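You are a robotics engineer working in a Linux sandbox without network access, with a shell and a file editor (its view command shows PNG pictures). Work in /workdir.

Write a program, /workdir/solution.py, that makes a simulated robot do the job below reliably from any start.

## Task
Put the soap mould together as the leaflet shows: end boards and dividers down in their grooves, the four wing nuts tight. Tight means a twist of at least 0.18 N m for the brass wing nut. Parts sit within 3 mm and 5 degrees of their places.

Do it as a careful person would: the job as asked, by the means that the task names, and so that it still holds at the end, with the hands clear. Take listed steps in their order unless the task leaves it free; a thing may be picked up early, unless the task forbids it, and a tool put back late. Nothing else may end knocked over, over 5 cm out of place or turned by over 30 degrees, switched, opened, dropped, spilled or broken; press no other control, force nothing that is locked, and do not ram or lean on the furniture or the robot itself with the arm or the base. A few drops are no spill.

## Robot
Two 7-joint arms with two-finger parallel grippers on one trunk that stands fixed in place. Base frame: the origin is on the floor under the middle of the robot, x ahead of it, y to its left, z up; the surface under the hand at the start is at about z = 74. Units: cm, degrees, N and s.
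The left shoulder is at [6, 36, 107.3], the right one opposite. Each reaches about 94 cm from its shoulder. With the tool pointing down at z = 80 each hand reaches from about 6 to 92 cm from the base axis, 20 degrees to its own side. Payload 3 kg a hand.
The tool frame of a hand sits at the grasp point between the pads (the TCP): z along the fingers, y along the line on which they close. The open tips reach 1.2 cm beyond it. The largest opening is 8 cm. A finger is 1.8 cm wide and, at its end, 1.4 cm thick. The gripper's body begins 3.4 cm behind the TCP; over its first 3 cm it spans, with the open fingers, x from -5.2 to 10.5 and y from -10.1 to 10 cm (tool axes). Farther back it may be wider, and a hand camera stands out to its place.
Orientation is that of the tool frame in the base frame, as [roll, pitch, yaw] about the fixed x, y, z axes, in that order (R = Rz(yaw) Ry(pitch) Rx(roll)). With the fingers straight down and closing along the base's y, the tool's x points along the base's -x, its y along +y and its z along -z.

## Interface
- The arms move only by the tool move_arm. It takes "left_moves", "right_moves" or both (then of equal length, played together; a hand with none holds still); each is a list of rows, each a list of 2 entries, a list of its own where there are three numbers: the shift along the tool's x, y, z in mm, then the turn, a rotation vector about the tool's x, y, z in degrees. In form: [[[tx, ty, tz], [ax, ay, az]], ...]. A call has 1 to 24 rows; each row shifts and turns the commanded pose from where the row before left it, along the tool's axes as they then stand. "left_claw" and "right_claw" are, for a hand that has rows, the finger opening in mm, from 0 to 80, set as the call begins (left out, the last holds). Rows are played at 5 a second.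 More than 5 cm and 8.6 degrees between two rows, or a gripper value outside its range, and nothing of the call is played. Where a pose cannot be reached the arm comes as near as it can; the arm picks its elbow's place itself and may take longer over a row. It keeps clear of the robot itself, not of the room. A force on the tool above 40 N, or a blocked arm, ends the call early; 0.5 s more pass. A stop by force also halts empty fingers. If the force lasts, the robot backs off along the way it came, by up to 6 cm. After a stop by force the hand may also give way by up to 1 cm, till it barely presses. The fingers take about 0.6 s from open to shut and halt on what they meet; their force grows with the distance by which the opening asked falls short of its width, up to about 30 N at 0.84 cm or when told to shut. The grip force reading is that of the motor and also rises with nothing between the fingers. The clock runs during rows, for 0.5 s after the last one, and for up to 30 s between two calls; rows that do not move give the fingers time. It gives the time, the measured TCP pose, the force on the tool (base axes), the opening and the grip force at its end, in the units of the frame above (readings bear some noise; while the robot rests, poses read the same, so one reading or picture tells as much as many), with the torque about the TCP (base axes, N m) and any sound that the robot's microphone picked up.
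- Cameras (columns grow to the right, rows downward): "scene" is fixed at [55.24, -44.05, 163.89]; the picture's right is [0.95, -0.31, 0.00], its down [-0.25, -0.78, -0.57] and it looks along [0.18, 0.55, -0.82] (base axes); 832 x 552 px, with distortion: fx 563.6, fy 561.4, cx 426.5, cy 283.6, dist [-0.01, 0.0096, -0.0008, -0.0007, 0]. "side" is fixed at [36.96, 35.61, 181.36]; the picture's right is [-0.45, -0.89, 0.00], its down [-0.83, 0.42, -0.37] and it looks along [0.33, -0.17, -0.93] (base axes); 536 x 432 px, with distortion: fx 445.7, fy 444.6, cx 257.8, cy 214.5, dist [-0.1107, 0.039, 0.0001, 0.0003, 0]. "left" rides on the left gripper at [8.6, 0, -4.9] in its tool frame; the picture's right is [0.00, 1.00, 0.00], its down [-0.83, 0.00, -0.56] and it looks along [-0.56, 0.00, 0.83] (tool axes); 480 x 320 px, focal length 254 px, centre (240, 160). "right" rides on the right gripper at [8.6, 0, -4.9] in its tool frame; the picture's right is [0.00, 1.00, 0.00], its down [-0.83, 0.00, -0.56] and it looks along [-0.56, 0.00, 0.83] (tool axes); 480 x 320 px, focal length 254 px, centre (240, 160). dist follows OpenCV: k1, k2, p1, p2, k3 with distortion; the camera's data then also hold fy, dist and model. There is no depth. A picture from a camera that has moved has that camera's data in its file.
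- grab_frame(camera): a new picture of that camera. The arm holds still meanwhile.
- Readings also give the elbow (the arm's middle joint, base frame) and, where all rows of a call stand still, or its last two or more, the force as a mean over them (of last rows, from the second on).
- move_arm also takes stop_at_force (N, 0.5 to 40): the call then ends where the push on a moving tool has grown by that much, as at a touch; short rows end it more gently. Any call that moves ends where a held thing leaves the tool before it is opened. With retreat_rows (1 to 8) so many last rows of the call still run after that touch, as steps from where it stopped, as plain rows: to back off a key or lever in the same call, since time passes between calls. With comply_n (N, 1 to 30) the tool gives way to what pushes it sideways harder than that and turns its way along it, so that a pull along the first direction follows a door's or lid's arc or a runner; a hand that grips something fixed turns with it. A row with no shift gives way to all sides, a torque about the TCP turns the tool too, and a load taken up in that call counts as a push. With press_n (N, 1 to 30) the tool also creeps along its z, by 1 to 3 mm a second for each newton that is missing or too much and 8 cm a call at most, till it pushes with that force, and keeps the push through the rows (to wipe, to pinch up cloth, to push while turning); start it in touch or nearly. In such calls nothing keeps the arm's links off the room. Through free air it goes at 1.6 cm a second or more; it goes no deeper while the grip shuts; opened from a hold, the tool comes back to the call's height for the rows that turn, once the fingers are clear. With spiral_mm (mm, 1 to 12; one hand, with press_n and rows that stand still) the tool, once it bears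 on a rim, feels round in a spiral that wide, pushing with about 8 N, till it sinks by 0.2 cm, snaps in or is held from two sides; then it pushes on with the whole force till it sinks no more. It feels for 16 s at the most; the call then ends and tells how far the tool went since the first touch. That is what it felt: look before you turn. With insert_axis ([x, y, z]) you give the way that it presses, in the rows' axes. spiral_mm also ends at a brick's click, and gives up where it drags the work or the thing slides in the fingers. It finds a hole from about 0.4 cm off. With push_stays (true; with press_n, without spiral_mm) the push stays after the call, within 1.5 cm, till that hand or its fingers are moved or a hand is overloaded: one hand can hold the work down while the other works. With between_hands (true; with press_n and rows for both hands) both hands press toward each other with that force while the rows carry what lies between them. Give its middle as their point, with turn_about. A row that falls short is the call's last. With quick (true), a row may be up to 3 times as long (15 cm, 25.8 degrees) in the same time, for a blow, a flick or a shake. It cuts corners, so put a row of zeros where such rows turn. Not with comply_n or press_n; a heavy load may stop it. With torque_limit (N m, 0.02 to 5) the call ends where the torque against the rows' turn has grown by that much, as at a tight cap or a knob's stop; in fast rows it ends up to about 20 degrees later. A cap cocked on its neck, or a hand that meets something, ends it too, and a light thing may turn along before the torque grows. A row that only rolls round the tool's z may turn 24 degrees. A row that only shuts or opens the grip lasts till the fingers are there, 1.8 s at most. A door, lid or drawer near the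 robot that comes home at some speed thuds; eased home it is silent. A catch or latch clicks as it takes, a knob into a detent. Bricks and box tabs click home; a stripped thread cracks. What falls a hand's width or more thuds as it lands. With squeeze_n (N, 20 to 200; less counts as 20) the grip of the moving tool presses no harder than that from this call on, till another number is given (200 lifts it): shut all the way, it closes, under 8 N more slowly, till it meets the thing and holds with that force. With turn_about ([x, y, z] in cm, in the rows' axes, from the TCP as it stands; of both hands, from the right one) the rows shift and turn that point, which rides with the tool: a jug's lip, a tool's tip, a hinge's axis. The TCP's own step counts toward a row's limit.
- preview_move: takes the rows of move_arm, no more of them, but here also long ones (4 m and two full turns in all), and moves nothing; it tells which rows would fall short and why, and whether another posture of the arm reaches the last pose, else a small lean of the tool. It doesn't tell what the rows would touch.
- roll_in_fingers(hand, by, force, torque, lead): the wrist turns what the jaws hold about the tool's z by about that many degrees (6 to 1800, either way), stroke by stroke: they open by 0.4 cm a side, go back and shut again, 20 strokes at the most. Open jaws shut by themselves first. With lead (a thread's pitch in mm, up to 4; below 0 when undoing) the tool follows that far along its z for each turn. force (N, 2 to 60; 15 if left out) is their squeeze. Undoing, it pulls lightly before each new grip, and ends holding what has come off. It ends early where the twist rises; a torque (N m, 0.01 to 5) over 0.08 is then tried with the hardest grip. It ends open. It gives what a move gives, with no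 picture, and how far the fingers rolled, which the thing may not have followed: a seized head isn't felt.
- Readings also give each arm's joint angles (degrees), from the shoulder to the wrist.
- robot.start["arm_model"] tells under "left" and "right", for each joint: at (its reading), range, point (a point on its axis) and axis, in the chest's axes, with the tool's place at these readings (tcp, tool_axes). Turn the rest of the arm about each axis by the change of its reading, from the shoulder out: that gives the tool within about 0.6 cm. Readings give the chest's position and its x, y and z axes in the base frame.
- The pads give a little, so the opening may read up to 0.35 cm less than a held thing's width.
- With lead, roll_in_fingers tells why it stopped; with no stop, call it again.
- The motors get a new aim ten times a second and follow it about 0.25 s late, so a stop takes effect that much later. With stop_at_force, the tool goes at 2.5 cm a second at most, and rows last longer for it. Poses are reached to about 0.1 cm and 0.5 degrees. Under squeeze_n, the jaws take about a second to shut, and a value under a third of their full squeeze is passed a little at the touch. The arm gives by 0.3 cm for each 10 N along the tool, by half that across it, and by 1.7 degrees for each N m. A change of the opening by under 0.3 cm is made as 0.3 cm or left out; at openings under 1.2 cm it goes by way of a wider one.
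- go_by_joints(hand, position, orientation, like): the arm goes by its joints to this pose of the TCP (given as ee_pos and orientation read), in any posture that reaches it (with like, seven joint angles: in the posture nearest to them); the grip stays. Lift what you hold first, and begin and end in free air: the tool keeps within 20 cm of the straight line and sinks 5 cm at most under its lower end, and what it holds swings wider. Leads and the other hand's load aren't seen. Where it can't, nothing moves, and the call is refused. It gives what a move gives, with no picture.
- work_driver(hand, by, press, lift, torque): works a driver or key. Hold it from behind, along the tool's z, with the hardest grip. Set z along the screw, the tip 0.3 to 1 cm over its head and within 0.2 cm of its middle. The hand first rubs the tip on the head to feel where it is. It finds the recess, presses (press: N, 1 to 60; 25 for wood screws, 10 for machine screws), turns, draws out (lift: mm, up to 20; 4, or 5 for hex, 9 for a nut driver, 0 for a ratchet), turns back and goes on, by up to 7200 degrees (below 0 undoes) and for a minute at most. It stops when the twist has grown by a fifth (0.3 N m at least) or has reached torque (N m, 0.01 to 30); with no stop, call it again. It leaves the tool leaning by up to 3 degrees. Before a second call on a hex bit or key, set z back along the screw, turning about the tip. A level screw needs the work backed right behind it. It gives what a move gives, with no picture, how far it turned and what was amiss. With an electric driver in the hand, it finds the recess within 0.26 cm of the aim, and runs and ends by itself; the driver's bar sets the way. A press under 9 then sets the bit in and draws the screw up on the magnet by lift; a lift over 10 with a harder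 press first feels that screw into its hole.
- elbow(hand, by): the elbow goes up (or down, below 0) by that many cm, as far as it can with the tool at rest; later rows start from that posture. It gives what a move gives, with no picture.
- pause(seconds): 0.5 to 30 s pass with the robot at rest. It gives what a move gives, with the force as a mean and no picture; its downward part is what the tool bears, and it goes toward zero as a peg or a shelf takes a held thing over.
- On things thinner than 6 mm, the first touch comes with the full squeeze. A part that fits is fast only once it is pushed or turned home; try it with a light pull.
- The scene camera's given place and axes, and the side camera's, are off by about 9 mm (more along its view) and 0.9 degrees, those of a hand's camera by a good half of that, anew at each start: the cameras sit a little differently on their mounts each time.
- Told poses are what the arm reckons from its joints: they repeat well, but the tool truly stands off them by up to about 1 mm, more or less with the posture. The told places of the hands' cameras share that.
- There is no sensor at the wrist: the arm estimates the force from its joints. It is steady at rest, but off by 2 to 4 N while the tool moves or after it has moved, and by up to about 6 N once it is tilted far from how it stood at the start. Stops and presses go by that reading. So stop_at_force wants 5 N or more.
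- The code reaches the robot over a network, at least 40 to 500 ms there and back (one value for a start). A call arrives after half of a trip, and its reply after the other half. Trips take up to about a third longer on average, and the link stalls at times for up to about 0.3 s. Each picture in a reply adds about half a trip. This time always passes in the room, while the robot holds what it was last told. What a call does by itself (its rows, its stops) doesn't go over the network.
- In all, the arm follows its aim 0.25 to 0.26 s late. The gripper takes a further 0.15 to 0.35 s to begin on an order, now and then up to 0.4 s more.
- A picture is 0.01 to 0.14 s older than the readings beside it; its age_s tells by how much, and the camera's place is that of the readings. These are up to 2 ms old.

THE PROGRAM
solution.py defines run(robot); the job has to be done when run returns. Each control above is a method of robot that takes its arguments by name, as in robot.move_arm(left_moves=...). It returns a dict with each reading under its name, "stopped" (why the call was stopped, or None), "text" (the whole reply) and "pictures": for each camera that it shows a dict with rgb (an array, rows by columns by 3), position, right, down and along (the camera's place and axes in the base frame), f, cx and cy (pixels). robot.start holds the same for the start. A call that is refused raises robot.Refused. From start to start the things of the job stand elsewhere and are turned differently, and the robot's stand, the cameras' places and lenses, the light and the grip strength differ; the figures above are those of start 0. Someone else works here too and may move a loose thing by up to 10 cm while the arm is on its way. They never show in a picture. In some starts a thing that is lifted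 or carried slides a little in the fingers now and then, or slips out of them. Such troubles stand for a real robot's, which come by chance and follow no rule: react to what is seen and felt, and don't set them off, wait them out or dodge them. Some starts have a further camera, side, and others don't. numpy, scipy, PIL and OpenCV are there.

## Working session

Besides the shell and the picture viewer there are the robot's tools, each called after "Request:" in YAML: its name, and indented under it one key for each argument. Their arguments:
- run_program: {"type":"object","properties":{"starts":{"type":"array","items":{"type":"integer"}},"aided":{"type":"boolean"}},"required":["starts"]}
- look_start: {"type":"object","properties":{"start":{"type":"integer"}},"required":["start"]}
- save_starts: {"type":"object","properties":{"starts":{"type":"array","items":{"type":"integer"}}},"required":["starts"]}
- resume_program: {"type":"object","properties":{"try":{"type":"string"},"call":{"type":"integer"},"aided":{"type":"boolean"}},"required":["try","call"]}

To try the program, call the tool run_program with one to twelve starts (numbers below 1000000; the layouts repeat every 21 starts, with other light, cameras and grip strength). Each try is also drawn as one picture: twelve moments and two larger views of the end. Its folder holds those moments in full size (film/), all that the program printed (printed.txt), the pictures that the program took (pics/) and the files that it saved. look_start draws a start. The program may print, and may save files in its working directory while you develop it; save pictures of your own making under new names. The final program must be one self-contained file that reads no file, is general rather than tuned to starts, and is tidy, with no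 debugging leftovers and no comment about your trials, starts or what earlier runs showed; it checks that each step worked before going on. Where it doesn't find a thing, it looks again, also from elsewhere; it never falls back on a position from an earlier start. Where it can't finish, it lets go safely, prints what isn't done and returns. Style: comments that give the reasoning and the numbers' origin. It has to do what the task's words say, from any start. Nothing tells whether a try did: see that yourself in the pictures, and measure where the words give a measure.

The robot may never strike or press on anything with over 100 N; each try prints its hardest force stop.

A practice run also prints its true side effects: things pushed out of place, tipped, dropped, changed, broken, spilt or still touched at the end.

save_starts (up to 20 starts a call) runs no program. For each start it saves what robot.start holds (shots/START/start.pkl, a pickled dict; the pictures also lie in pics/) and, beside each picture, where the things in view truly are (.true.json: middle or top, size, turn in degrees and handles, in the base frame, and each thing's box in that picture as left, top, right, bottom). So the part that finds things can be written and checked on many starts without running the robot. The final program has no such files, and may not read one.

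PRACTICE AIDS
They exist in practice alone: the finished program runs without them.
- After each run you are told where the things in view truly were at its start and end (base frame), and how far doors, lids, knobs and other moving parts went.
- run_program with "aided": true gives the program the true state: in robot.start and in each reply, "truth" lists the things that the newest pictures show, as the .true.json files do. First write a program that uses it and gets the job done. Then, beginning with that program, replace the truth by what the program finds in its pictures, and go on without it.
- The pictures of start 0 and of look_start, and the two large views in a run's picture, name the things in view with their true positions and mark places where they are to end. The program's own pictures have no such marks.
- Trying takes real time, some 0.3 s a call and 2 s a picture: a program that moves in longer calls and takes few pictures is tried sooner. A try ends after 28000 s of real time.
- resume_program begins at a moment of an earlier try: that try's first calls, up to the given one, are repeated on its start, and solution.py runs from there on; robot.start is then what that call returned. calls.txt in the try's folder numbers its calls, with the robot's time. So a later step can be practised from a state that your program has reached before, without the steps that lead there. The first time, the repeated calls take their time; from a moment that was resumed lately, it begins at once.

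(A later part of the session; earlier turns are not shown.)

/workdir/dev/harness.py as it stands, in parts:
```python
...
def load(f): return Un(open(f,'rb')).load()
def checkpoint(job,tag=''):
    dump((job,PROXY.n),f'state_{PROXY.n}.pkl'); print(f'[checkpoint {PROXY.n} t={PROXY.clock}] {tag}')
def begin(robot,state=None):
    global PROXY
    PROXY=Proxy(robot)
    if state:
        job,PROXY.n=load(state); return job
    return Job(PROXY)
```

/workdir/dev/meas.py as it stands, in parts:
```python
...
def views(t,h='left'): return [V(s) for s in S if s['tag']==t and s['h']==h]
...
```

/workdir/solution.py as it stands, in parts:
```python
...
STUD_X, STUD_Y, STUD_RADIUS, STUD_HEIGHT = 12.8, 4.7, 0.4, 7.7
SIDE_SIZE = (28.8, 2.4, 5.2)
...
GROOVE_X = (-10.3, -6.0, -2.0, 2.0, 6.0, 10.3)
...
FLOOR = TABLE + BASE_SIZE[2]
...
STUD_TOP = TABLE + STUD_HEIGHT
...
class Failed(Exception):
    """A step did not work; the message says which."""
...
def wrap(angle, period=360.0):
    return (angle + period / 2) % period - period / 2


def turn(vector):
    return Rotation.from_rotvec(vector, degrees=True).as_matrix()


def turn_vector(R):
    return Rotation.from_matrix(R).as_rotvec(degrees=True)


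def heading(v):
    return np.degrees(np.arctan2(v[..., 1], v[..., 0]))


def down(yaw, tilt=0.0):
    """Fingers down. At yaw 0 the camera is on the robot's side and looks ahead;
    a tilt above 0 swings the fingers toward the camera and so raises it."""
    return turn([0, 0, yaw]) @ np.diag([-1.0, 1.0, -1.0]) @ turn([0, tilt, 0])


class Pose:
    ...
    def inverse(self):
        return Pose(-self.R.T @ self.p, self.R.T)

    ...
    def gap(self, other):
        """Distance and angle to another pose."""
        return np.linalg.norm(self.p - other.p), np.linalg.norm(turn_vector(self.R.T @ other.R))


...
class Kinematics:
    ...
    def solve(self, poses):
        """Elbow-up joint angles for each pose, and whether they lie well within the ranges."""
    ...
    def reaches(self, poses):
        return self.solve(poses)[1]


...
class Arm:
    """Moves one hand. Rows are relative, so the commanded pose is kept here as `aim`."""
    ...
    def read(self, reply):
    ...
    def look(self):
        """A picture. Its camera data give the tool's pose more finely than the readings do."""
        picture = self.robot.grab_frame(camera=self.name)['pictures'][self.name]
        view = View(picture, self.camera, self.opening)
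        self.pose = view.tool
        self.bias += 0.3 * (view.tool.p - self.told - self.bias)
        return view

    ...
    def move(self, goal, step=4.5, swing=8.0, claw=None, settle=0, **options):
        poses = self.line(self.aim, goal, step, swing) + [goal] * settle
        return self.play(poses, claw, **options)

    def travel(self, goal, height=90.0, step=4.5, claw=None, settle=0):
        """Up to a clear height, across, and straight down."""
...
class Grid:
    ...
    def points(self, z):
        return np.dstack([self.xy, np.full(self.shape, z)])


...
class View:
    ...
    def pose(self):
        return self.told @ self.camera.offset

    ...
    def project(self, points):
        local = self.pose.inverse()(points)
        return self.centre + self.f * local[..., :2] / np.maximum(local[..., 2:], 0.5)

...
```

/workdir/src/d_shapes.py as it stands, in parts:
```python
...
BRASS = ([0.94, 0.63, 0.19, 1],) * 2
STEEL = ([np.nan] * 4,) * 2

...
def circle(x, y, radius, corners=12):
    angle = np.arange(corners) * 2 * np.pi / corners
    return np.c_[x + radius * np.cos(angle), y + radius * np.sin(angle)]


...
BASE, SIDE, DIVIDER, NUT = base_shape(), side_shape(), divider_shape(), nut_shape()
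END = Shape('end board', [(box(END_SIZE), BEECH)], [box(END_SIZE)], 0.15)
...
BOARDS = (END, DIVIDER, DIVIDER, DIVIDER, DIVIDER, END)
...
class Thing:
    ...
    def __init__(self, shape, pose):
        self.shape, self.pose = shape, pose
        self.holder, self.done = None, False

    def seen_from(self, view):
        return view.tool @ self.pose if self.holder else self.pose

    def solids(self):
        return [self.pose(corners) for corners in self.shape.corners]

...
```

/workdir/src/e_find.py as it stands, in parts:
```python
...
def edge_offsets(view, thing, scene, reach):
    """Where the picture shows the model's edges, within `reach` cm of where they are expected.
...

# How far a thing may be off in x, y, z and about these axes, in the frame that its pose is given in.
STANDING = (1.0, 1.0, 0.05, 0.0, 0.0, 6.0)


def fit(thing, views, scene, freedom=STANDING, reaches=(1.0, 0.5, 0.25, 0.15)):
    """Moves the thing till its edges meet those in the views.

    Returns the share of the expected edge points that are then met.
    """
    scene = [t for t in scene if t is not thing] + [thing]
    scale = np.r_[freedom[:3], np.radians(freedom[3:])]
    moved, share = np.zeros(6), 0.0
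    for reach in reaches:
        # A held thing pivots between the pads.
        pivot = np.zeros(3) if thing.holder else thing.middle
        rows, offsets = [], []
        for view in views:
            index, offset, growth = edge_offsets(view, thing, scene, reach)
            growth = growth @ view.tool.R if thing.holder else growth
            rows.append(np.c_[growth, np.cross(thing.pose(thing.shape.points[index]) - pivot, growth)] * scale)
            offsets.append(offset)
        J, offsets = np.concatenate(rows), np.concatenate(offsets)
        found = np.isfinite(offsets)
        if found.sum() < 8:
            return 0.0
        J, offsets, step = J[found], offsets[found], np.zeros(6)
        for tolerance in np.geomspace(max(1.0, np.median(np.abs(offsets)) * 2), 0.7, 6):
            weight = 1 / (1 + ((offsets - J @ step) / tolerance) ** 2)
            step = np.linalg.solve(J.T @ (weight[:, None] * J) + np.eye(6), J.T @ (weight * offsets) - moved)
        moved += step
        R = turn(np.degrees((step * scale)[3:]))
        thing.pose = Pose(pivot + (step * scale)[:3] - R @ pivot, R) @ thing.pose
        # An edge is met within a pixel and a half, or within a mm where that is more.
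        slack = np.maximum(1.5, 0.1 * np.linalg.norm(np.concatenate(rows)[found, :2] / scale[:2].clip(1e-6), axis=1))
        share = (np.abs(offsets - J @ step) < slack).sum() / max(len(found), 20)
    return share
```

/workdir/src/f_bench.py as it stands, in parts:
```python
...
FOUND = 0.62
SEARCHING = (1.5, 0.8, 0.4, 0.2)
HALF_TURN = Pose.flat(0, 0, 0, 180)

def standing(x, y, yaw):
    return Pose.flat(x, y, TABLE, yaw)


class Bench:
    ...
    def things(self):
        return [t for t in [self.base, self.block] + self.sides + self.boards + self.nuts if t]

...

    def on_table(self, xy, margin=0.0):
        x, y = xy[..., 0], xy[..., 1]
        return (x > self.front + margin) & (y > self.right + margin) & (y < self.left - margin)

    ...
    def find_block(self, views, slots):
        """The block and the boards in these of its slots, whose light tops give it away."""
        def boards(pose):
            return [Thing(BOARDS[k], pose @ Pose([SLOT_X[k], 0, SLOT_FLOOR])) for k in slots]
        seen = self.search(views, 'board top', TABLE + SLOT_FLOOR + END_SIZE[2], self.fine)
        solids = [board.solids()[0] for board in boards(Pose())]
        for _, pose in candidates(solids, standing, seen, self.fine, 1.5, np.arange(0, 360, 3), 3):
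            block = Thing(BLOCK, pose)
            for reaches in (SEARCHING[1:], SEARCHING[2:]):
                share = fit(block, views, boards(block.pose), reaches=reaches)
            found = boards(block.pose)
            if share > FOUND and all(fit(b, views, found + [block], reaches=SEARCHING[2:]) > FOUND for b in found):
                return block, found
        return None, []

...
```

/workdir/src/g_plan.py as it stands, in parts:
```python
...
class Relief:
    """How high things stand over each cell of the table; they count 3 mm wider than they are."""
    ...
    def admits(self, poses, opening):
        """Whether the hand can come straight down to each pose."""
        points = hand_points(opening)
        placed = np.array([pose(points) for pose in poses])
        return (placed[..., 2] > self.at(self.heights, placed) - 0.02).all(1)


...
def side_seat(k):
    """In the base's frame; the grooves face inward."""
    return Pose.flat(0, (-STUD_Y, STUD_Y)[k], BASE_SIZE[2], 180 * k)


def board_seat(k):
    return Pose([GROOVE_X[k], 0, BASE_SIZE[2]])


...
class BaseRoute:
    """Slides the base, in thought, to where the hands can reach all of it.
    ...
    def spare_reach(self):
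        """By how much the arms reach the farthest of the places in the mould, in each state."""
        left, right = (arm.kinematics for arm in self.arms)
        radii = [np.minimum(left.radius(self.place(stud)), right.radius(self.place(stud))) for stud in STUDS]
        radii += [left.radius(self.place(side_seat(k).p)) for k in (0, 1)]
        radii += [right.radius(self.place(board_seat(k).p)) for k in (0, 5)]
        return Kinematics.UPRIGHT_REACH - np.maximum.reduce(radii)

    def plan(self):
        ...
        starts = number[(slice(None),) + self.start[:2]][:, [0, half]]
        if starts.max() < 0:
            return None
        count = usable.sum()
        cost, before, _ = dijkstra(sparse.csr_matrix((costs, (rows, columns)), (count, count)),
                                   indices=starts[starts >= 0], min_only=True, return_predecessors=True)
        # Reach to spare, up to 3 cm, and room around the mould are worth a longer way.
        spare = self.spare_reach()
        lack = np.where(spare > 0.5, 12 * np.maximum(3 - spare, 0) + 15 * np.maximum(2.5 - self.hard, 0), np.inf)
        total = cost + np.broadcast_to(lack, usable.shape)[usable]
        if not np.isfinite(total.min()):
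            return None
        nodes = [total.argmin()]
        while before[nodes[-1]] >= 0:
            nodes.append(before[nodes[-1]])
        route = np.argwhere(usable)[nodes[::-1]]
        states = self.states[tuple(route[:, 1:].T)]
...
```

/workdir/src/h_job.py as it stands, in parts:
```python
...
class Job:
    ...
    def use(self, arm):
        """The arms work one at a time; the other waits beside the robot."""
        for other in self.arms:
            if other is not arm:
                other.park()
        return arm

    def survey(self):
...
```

View /tmp/s.png

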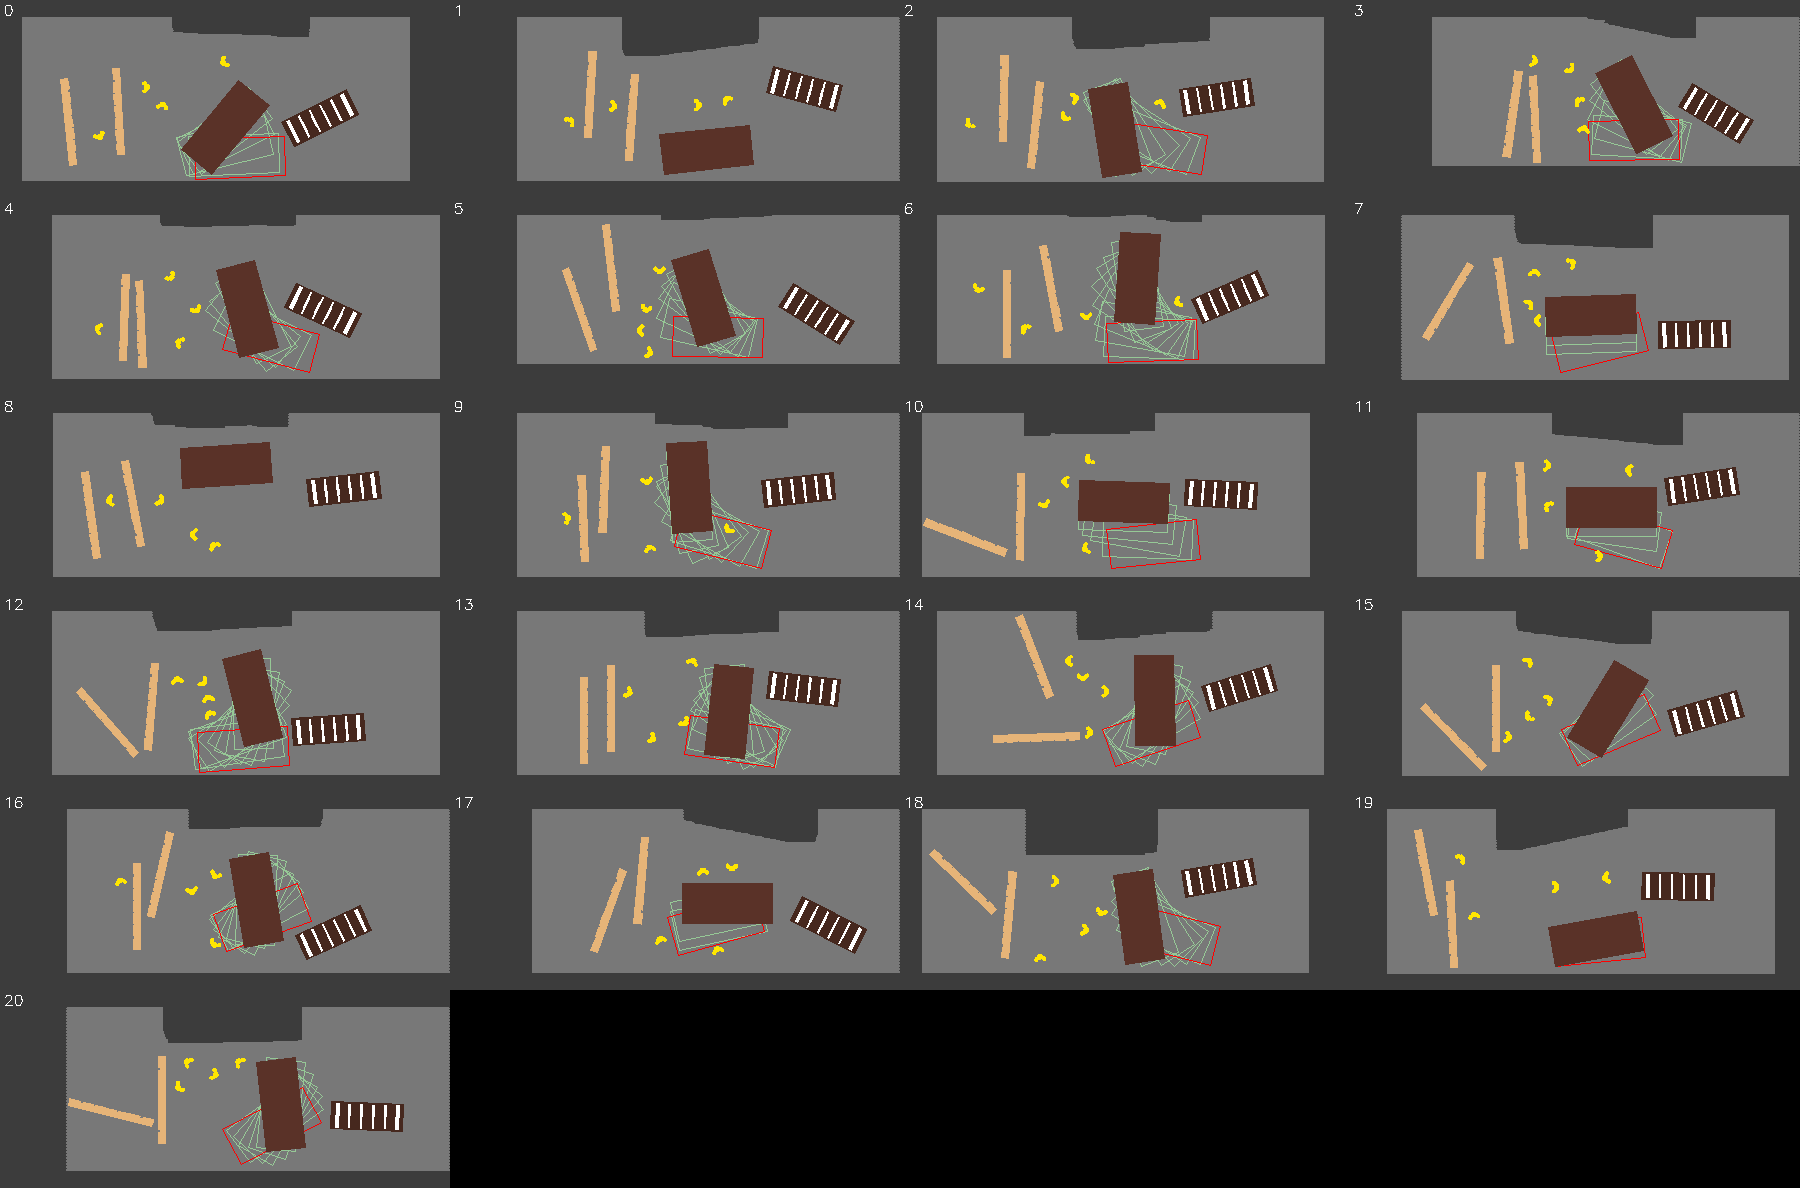

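```bash
cd /workdir && python3 - <<'EOF'
s=open('src/e_find.py').read()
a=s.index('# How far a thing may be off')
s=s[:a]+'''# How far a thing may be off in x, y, z and about these axes, in the frame that its pose is given in.
STANDING = (1.0, 1.0, 0.05, 0.0, 0.0, 6.0)
SEARCHING, TRACKING = (1.5, 0.8, 0.4, 0.2), (0.5, 0.25, 0.15)


def fit(things, views, scene, freedom=STANDING, reaches=TRACKING):
    """Moves the things, as one, till their edges meet those in the views.

    Returns the share of the expected edge points that are then met.
    """
    first = things[0]
    scene = [t for t in scene if t not in things] + things
    scale = np.r_[freedom[:3], np.radians(freedom[3:])]
    moved, share = np.zeros(6), 0.0
    for reach in reaches:
        # A held thing pivots between the pads.
        pivot = np.zeros(3) if first.holder else first.middle
        rows, offsets = [], []
        for view, thing in itertools.product(views, things):
            index, offset, growth = edge_offsets(view, thing, scene, reach)
            growth = growth @ view.tool.R if first.holder else growth
            rows.append(np.c_[growth, np.cross(thing.pose(thing.shape.points[index]) - pivot, growth)])
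            offsets.append(offset)
        rows, offsets = np.concatenate(rows), np.concatenate(offsets)
        found = np.isfinite(offsets)
        if found.sum() < 8:
            return 0.0
        J, offsets, step = rows[found] * scale, offsets[found], np.zeros(6)
        for tolerance in np.geomspace(max(1.0, np.median(np.abs(offsets)) * 2), 0.7, 6):
            weight = 1 / (1 + ((offsets - J @ step) / tolerance) ** 2)
            step = np.linalg.solve(J.T @ (weight[:, None] * J) + np.eye(6), J.T @ (weight * offsets) - moved)
        moved += step
        R = turn(np.degrees((step * scale)[3:]))
        for thing in things:
            thing.pose = Pose(pivot + (step * scale)[:3] - R @ pivot, R) @ thing.pose
        # An edge is met within a pixel and a half, or within a mm where that is more.
        slack = np.maximum(1.5, 0.1 * np.linalg.norm(rows[found, :3], axis=1))
        share = (np.abs(offsets - J @ step) < slack).sum() / max(len(found), 20)
    return share
'''
open('src/e_find.py','w').write(s)
s=open('src/f_bench.py').read()
s=s.replace("SEARCHING = (1.5, 0.8, 0.4, 0.2)\n","")
s=s.replace("fit(thing, views","fit([thing], views").replace("fit(block, views","fit([block], views").replace("fit(b, views","fit([b], views")
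s=s.replace('''    def on_table(self''','''    def mould(self):
        """The base and what has been put on it."""
        return [self.base] + [t for t in self.things if t.seat is not None]

    def on_table(self''')
open('src/f_bench.py','w').write(s)
s=open('src/d_shapes.py').read()
s=s.replace("        self.holder, self.done = None, False\n","        self.holder = None  # the name of the hand that holds it\n        self.seat = None  # the number of its place in the mould, once it is there\n")
s=s.replace("STEEL = ([np.nan]","STEEL = ([np.nan]")
open('src/d_shapes.py','w').write(s)
s=open('src/g_plan.py').read()
s=s.replace('''        lack = np.where(spare > 0.5, 12 * np.maximum(3 - spare, 0) + 15 * np.maximum(2.5 - self.hard, 0), np.inf)''','''        lack = np.where(spare > 0.5, 10 * np.maximum(3 - spare, 0) + 6 * np.maximum(4 - self.hard, 0), np.inf)''')
open('src/g_plan.py','w').write(s)
s=open('src/h_job.py').read()
s+='''
    def relook(self, arm, things, freedom=STANDING):
        """Fits things to a new picture; someone may have moved them since they were last seen."""
        view = arm.look()
        if fit(things, [view], self.bench.scene(arm.name), freedom, SEARCHING[1:]) < FOUND:
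            raise Failed(f'the {things[0].shape.name} is not where it was')
        return view

    def lower(self, arm, goal, force=10):
        """Straight to a pose that should be free, feeling for what may be in the way."""
        if not arm.move(goal, step=0.5, settle=1, stop_at_force=force):
            raise Failed(f'the {arm.name} hand met something at {np.round(arm.pose.p, 1)}')

    def take(self, arm, thing, grip, opening, width, above=6.0):
        """Picks a thing up; `grip` is the tool's pose in the thing's frame."""
        self.use(arm).travel((thing.pose @ grip).raised(above), claw=opening)
        self.relook(arm, [thing])
        goal = thing.pose @ grip
        arm.move(goal.raised(above))
        self.lower(arm, goal)
        arm.grip(0, rows=6)
        # The pads give, so the opening reads up to 0.35 cm less than the width.
        if not width[0] - 0.37 < arm.opening < width[1] + 0.15:
            raise Failed(f'the fingers missed the {thing.shape.name}')
        thing.pose = arm.look().tool.inverse() @ thing.pose
        thing.holder, thing.seat, arm.load = arm.name, None, thing

    def release(self, arm, opening):
        thing = arm.load
        thing.pose = arm.look().tool @ thing.pose
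        thing.holder = arm.load = None
        arm.grip(opening)

    def check_load(self, arm, view):
        """Measures how the load lies in the fingers: it can slide between the pads and pivot on them."""
        thing = arm.load
        if arm.opening < 0.05:
            raise Failed(f'the {thing.shape.name} slipped out of the fingers')
        if fit([thing], [view], self.bench.scene(arm.name), (0.4, 0.1, 0.4, 1.0, 5.0, 1.5), SEARCHING[1:]) < FOUND:
            raise Failed(f'the {thing.shape.name} has shifted in the fingers')

    # ------------------------------------------------------------ the base
    def bring_base_near(self):
        bench = self.bench
        for attempt in range(8):
            route = BaseRoute(bench, self.arms, [bench.block] + bench.sides + bench.boards, bench.nuts)
            if route.spare_reach()[route.start] > (0.0 if attempt else 2.0):
                return
            plan = route.plan()
            (arm, flip, leg), states = plan
            self.steer_base(arm, flip, leg)

    def steer_base(self, arm, flip, states):
        base = self.bench.base
        if abs(wrap(states[0, 2] - base.pose.yaw)) > 90:
            base.pose = base.pose @ HALF_TURN
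        grip = Pose([STUD_X, 0, STUD_HEIGHT - 0.5], down(flip))
        self.use(arm).travel((base.pose @ grip).raised(8), claw=4.5)
        self.relook(arm, [base])
        arm.move((base.pose @ grip).raised(3))
        self.lower(arm, base.pose @ grip)
        # Spread against both studs, the fingers stop at 6.8 cm.
        if not 6.2 < arm.grip(8.0, rows=5) < 7.4:
            raise Failed('the fingers missed the studs')
        for first in range(1, len(states), 6):
            poses = [standing(*state) for state in states[first:first + 6]]
            arm.play([pose @ grip for pose in poses])
            base.pose = poses[-1]
            self.relook(arm, [base])
            if (np.array(base.pose.gap(poses[-1])) > [1.0, 4.0]).any():
                break
        arm.grip(4.5)
        arm.move(arm.aim.raised(8), step=2.5)
        self.relook(arm, [base])

    # ------------------------------------------------------------ sides and boards
    def best_grip(self, arm, thing, seats, height, opening):
        """The grip, on the thing's top, that leans least and serves both to take and to seat it."""
        relief = Relief(self.bench, [thing])
        for tilt in (0, 5, -5, 10, -10, 15, 20, 25):
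            for flip, seat in itertools.product((0, 180), seats):
                grip = Pose([0, 0, height], down(flip + (0 if thing.shape is SIDE else 90), tilt))
                poses = [thing.pose @ grip, self.bench.base.pose @ seat @ grip]
                raised = [pose.raised(9) for pose in poses]
                if arm.kinematics.reaches(poses + raised).all() and relief.admits(poses, opening).all():
                    return abs(tilt), grip, seat
        return np.inf, None, None

    def line_up(self, arm, place, tolerance=0.04):
        """Brings the load to the pose that `place` gives for each new picture."""
        for _ in range(4):
            view = arm.look()
            self.check_load(arm, view)
            want = place(view) @ arm.load.pose.inverse()
            error = want(arm.load.solids()[0]) - view.tool(arm.load.solids()[0])
            if np.abs(error[:, :2]).max() < tolerance and np.abs(error[:, 2]).max() < 0.12:
                break
            arm.move(want @ view.tool.inverse() @ arm.aim, settle=1)

    def mount_sides(self):
        bench, arm = self.bench, self.left
        while loose := [side for side in bench.sides if side.seat is None]:
            free = {0, 1} - {side.seat for side in bench.sides}
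            grips = {(side, k): self.best_grip(arm, side, [side_seat(k)], SIDE_SIZE[2] - 0.7, 3.6)
                     for side in loose for k in free}
            order = min((list(zip(loose, seats)) for seats in itertools.permutations(free)),
                        key=lambda pairs: sum(min(grips[pair][0], 99) for pair in pairs))
            side, k = min(order, key=lambda pair: grips[pair][0])
            _, grip, seat = grips[side, k]
            self.take(arm, side, grip, 3.6, (2.4, 2.4))
            self.seat_side(arm, side, k)

    def seat_side(self, arm, side, k):
        bench = self.bench
        hover = STUD_TOP - FLOOR + 0.5
        arm.travel((bench.base.pose @ side_seat(k)).raised(hover + 0.5) @ side.pose.inverse())

        def place(view):
            if fit(bench.mould(), [view], bench.scene(arm.name), reaches=SEARCHING[1:]) < FOUND:
                raise Failed('the base is not where it was')
            return (bench.base.pose @ side_seat(k)).raised(hover)
        self.line_up(arm, place)
        top = arm.aim
        arm.move(top.raised(-1.1), step=0.25, settle=1, stop_at_force=8)
        self.check_load(arm, arm.look())
        arm.move(top.raised(-hover - 0.3), step=0.4, settle=1, stop_at_force=8)
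        self.check_load(arm, arm.look())
        self.release(arm, 3.6)
        side.seat = k
        arm.move(arm.aim.raised(7), step=2.5)
        self.relook(arm, [side], (0.2, 0.2, 0.3, 0.5, 0.5, 1.0))

    def insert_boards(self):
        bench, arm = self.bench, self.right
        for shape in (END, DIVIDER):
            while loose := [b for b in bench.boards if b.shape is shape and b.seat is None]:
                k = min(k for k in range(6) if BOARDS[k] is shape and k not in [b.seat for b in bench.boards])
                board, thickness = loose[0], 2 * shape.high[0]
                _, grip, seat = self.best_grip(arm, board, [board_seat(k), board_seat(k) @ HALF_TURN],
                                               shape.high[2] - 0.6, thickness + 1.0)
                self.take(arm, board, grip, thickness + 1.0, (thickness, thickness))
                self.seat_board(arm, board, k, seat)

    def groove_place(self, arm, view, k, seat):
        """Where a board belongs, from the two grooves as they stand: the sides have play on the studs."""
        bench = self.bench
        scene = bench.scene(arm.name)
        if fit(bench.mould(), [view], scene, reaches=SEARCHING[1:]) < FOUND:
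            raise Failed('the mould is not where it was')
        ends = []
        for side in sorted(bench.sides, key=lambda side: side.seat):
            fit([side], [view], scene, (0.05, 0.05, 0.0, 0.0, 0.0, 0.15), (0.2, 0.15))
            ends.append(side.pose([GROOVE_X[k] * (1, -1)[side.seat], 0, 0]))
        middle = Pose(np.mean(ends, 0), turn([0, 0, heading(ends[1] - ends[0]) - 90]))
        return middle @ Pose(R=seat.R)

    def seat_board(self, arm, board, k, seat):
        bench = self.bench
        hover = SIDE_SIZE[2] + 0.4
        arm.travel((bench.base.pose @ seat).raised(hover + 0.5) @ board.pose.inverse())
        self.line_up(arm, lambda view: self.groove_place(arm, view, k, seat).raised(hover))
        top = arm.aim
        arm.move(top.raised(-0.75), step=0.25, settle=1)
        self.check_load(arm, arm.look())
        arm.move(top.raised(-hover - 0.3), step=0.4, settle=1, stop_at_force=8)
        self.check_load(arm, arm.look())
        self.release(arm, 2 * board.shape.high[0] + 1.0)
        board.seat = k
        arm.move(arm.aim.raised(7), step=2.5)
        self.relook(arm, [board], (0.2, 0.2, 0.3, 0.5, 0.5, 1.0))
'''
open('src/h_job.py','w').write(s)
EOF
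cat >> dev/harness.py <<'EOF'
import traceback
VERBOSE=True; OVERLAY=True
def pstr(p): return f'{p.p} r{turn_vector(p.R if p.R[2,2]>-0.3 else p.R@np.diag([-1.,1,-1]))}'
_play=Arm.play
def play(self,poses,claw=None,**o):
    ok=_play(self,poses,claw,**o)
    if VERBOSE: print(f'{PROXY.n} t{PROXY.clock} {self.name[0]} {sys._getframe(1).f_code.co_name}<{sys._getframe(2).f_code.co_name} n{len(poses)} p{self.pose.p} e{self.pose.p-poses[-1].p} F{self.force} Tz{self.torque[2]} o{self.opening}'+(f' STOP {self.stopped[:70]}' if self.stopped else '')+''.join(' SOUND '+l for l in PROXY.lastmove['text'].split('\n') if 'sound' in l.lower() or 'hear' in l.lower()))
    return ok
Arm.play=play
_fit=fit
def fit(things,views,scene,freedom=STANDING,reaches=TRACKING):
    before=things[0].pose; sh=_fit(things,views,scene,freedom,reaches); t=things[0]
    if len(views)==1:
        if VERBOSE: print(f'    fit {t.shape.name}{"+%d"%(len(things)-1) if len(things)>1 else ""} {"held" if t.holder else ""} share {sh:.2f} {pstr(t.pose)} d{t.pose.p-before.p} {turn_vector(t.pose.R@before.R.T)}')
        if OVERLAY:
            v=views[0]
            if not hasattr(v,'dbg'): v.dbg=cv2.resize(v.rgb,None,fx=2,fy=2,interpolation=cv2.INTER_CUBIC); v.num=PROXY.n
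            for th in things:
                i,o,g=edge_offsets(v,th,[x for x in scene if x not in things]+things,0.2)
                for p,oo in zip(v.project(th.seen_from(v)(th.shape.points[i])),o):
                    cv2.circle(v.dbg,tuple(np.round((p+.5)*2-.5).astype(int)),1,(0,255,0) if abs(oo)<1.5 else (255,0,255),-1)
            cv2.imwrite(f'fit_{v.num:04d}.jpg',v.dbg[...,::-1])
    return sh
EOF
cat > dev/x2.py <<'EOF'
def run(robot):
    job=begin(robot); job.survey(); checkpoint(job)
    try:
        job.bring_base_near(); checkpoint(job)
        job.mount_sides(); checkpoint(job)
        job.insert_boards(); checkpoint(job)
    except Exception: traceback.print_exc(file=sys.stdout)
EOF
cat > dev/build.sh <<'EOF'
#!/bin/bash
# build.sh main.py : dev build; prints go to log.txt in the run folder
cd /workdir; cat src/*.py dev/harness.py $1 > solution.py; python3 -m py_compile solution.py
EOF
chmod +x dev/build.sh
cat >> dev/harness.py <<'EOF'
_print=print; _LOG=None
def print(*a,**k):
    global _LOG
    if _LOG is None: _LOG=open('log.txt','w')
    _print(*a,file=_LOG,flush=True)
    if a and isinstance(a[0],str) and (a[0].startswith('[') or a[0].startswith('!')) or sys._getframe(1).f_code.co_name in('run',): _print(*a)
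EOF
sed -i 's/traceback.print_exc(file=sys.stdout)/print(traceback.format_exc()[-700:])/' dev/x2.py; dev/build.sh dev/x2.py
```

```text
(no output)
```

Request:
run_program:
  starts: [20]

```text
start 20: the program ran to its end; ended at 91 s after 47 calls; force stops 2, the hardest at 40 N; side effects: mould base is still touched; picture: runs/014_start20/film.png
truly, at the start (base frame, cm): mould base middle [73.9, -5.5, 77.8], turned 6.0 degrees; mould side middle [75.5, 34.1, 76.6], turned 0.0 degrees; mould side middle [71.2, 51.2, 76.6], turned -104.0 degrees; end board middle [70.3, -24.2, 77.4], turned -92.0 degrees; mould divider middle [70.1, -28.2, 78.3], turned -92.0 degrees; mould divider middle [70.0, -32.2, 78.3], turned -92.0 degrees; mould divider middle [69.9, -36.2, 78.3], turned -92.0 degrees; mould divider middle [69.8, -40.2, 78.3], turned -92.0 degrees; end board middle [69.7, -44.2, 77.4], turned -92.0 degrees; brass wing nut middle [84.0, 16.8, 74.6], turned 160.0 degrees; brass wing nut middle [88.0, 25.4, 74.6], turned -31.0 degrees; brass wing nut middle [88.0, 8.2, 74.6], turned -41.0 degrees; brass wing nut middle [79.8, 28.3, 74.6], turned 35.0 degrees; slotted block middle [70.0, -34.2, 75.2], turned -92.0 degrees
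truly, at the end (base frame, cm): mould base middle [70.5, -1.4, 77.8], turned -23.0 degrees; mould side middle [75.5, 34.1, 76.6], turned 0.0 degrees; mould side middle [71.2, 51.2, 76.6], turned -104.0 degrees; end board middle [70.3, -24.2, 77.4], turned -92.0 degrees; mould divider middle [70.1, -28.2, 78.3], turned -92.0 degrees; mould divider middle [70.0, -32.2, 78.3], turned -92.0 degrees; mould divider middle [69.9, -36.2, 78.3], turned -92.0 degrees; mould divider middle [69.8, -40.2, 78.3], turned -92.0 degrees; end board middle [69.7, -44.2, 77.4], turned -92.0 degrees; brass wing nut middle [84.0, 16.8, 74.6], turned 160.0 degrees; brass wing nut middle [88.0, 25.4, 74.6], turned -31.0 degrees; brass wing nut middle [88.0, 8.2, 74.6], turned -41.0 degrees; brass wing nut middle [79.8, 28.3, 74.6], turned 35.0 degrees; slotted block middle [70.0, -34.2, 75.2], turned -92.0 degrees; leaflet middle [103.7, 9.6, 87.3], turned -89.0 degrees
[checkpoint 38 t=66.2] 
Traceback (most recent call last):
  File "solution.py", line 1314, in run
    job.bring_base_near(); checkpoint(job)
    ~~~~~~~~~~~~~~~~~~~^^
  File "solution.py", line 1124, in bring_base_near
    self.steer_base(arm, flip, leg)
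    ~~~~~~~~~~~~~~~^^^^^^^^^^^^^^^^
  File "solution.py", line 1142, in steer_base
    self.relook(arm, [base])
    ~~~~~~~~~~~^^^^^^^^^^^^^
  File "solution.py", line 1079, in relook
    raise Failed(f'the {things[0].shape.name} is not where it was')
<run_path>.Failed: the base is not where it was
```

```bash
cd /workdir && ls && wc -l src/*.py dev/*.py && cat runs/014_start20/log.txt | tail -60
```

```text
__pycache__
dev
pics
runs
shots
solution.py
src
start0
  194 src/a_core.py
  110 src/b_arm.py
  189 src/c_view.py
  144 src/d_shapes.py
  137 src/e_find.py
  100 src/f_bench.py
  157 src/g_plan.py
  212 src/h_job.py
   49 dev/cal0.py
   42 dev/cal1.py
   15 dev/data.py
   21 dev/e1.py
   55 dev/e2.py
   24 dev/e3.py
   22 dev/e4.py
   34 dev/e5.py
    8 dev/e6.py
   18 dev/e7.py
   67 dev/harness.py
   36 dev/kin0.py
   46 dev/lib.py
   28 dev/meas.py
   66 dev/mini.py
   19 dev/s1.py
   18 dev/sheet.py
   16 dev/t_cal.py
   24 dev/t_col.py
   11 dev/t_det.py
   20 dev/t_dim.py
   23 dev/t_fing.py
   13 dev/t_fit.py
   15 dev/t_leaf.py
   10 dev/t_nutc.py
   12 dev/t_ortho.py
   13 dev/t_route.py
   10 dev/x1.py
    7 dev/x2.py
 1985 total
3 t3.8 l travel<park n6 p[ 46.13  41.98 102.96] e[ 0.13 -0.02 -0.04] F[-0.5 -2.5  0.8] Tz-0.18 o8.02
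4 t5.3 r travel<survey n3 p[ 61.92 -38.04 108.06] e[-0.08 -0.04  0.06] F[-0.5  0.4  0. ] Tz-0.14 o8.02
6 t8.2 r travel<survey n7 p[ 61.88 -14.01 107.96] e[-0.12 -0.01 -0.04] F[-0.1  0.1  1. ] Tz-0.03 o8.02
8 t12.5 r travel<survey n14 p[ 67.92 -30.04 103.98] e[-0.08 -0.04 -0.02] F[-1.3  1.1  0.8] Tz-0.12 o8.02
10 t16.6 r travel<survey n13 p[ 67.91 -13.96 101.99] e[-0.09  0.04 -0.01] F[-0.3  0.6  0.8] Tz0.01 o8.02
12 t18.8 r travel<survey n4 p[65.91 -9.95 91.94] e[-0.09  0.05 -0.06] F[-1.5  0.5  0.6] Tz-0.17 o8.02
14 t23.4 r travel<survey n16 p[ 65.9  -10.    91.94] e[-0.1   0.   -0.06] F[-1.1 -0.1  0.2] Tz-0.21 o8.02
16 t28.2 r travel<survey n16 p[ 67.87 -13.98  91.86] e[-0.13  0.02 -0.14] F[-1.2  0.8  1.8] Tz-0.22 o8.02
18 t30.5 r travel<survey n4 p[ 67.96 -15.98 103.04] e[-0.04  0.02  0.04] F[-0.2 -0.1 -1. ] Tz-0.13 o8.02
20 t35.5 r travel<park n8 p[ 45.88 -42.   103.02] e[-0.12  0.    0.02] F[-1.6 -1.   1.4] Tz-0.25 o8.02
21 t38.9 l travel<survey n9 p[ 60.02  14.   107.98] e[ 0.02 -0.   -0.02] F[ 0.4 -2.5 -0.6] Tz-0.14 o8.02
23 t41.7 l travel<survey n6 p[ 64.02  36.06 109.96] e[ 0.02  0.06 -0.04] F[-1.5 -1.4 -0.3] Tz-0.18 o8.02
25 t44.5 l travel<survey n6 p[ 59.97  58.02 107.93] e[-0.03  0.02 -0.07] F[-0.1 -2.1 -0.5] Tz-0.17 o8.02
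27 t48.8 l travel<survey n14 p[ 70.05  49.94 103.97] e[ 0.05 -0.06 -0.03] F[-1.4 -1.6 -0.5] Tz-0.11 o8.02
29 t52.4 l travel<survey n11 p[ 68.04  34.04 101.96] e[ 0.04  0.04 -0.04] F[-1.5 -0.9 -0.8] Tz0.15 o8.02
31 t54.7 l travel<survey n4 p[66.01 26.03 91.89] e[ 0.01  0.03 -0.11] F[-0.2 -0.6  0. ] Tz0.0 o8.02
33 t59.3 l travel<survey n16 p[65.99 26.   91.92] e[-0.01 -0.   -0.08] F[-0.5 -0.7  0.3] Tz-0.08 o8.02
35 t64.0 l travel<survey n16 p[68.01 23.97 91.97] e[ 0.01 -0.03 -0.03] F[-0.9 -1.2 -0.1] Tz-0.06 o8.02
37 t66.2 l travel<survey n4 p[ 68.03  24.01 103.04] e[0.03 0.01 0.04] F[-0.4 -0.6 -1.6] Tz-0.17 o8.02
[checkpoint 38 t=66.2] 
39 t80.1 l travel<steer_base n10 p[61.41 -6.84 89.19] e[ 0.08 -0.06  0.06] F[-1.4 -0.1  0.4] Tz-0.07 o4.48
    fit base  share 1.00 [74.09 -5.36 73.93] r[  -0.     -0.   -174.08] d[0.03 0.1  0.01] [0.   0.   0.01]
41 t82.0 l move<steer_base n2 p[61.45 -6.78 84.17] e[ 0.1  -0.09  0.04] F[-1.5 -1.   0.5] Tz-0.13 o4.48
42 t84.3 l move<lower n7 p[61.39 -6.74 81.13] e[ 0.04 -0.05 -0.  ] F[-0.1 -2.1  1.8] Tz-0.05 o4.48
43 t85.8 l grip<steer_base n5 p[61.32 -6.85 81.23] e[-0.03 -0.16  0.1 ] F[ 0.9 -3.4  0.8] Tz-0.05 o6.95 STOP stopped in row 1 (left hand): the force on the tool passed its limit a
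44 t87.9 l steer_base<bring_base_near n6 p[58.96  0.63 81.21] e[0.07 0.12 0.01] F[ 2.9 -2.1 -2. ] Tz-0.09 o6.04
    fit base  share 1.00 [71.45 -2.6  73.93] r[  0.     0.   165.61] d[ 0.39  0.86 -0.07] [0.  0.  3.7]
46 t90.1 l steer_base<bring_base_near n6 p[58.74  3.73 81.18] e[-1.82 -2.39 -0.02] F[-1.6 -3.5 -0.6] Tz-0.06 o6.0 STOP stopped in row 4 (left hand): the force on the tool passed its limit a
    fit base  share 0.33 [70.1  -2.48 74.  ] r[  0.     0.   157.33] d[ 0.04 -0.02  0.  ] [ 0.    0.   19.41]
Traceback (most recent call last):
  File "solution.py", line 1314, in run
    job.bring_base_near(); checkpoint(job)
    ~~~~~~~~~~~~~~~~~~~^^
  File "solution.py", line 1124, in bring_base_near
    self.steer_base(arm, flip, leg)
    ~~~~~~~~~~~~~~~^^^^^^^^^^^^^^^^
  File "solution.py", line 1142, in steer_base
    self.relook(arm, [base])
    ~~~~~~~~~~~^^^^^^^^^^^^^
  File "solution.py", line 1079, in relook
    raise Failed(f'the {things[0].shape.name} is not where it was')
<run_path>.Failed: the base is not where it was
```

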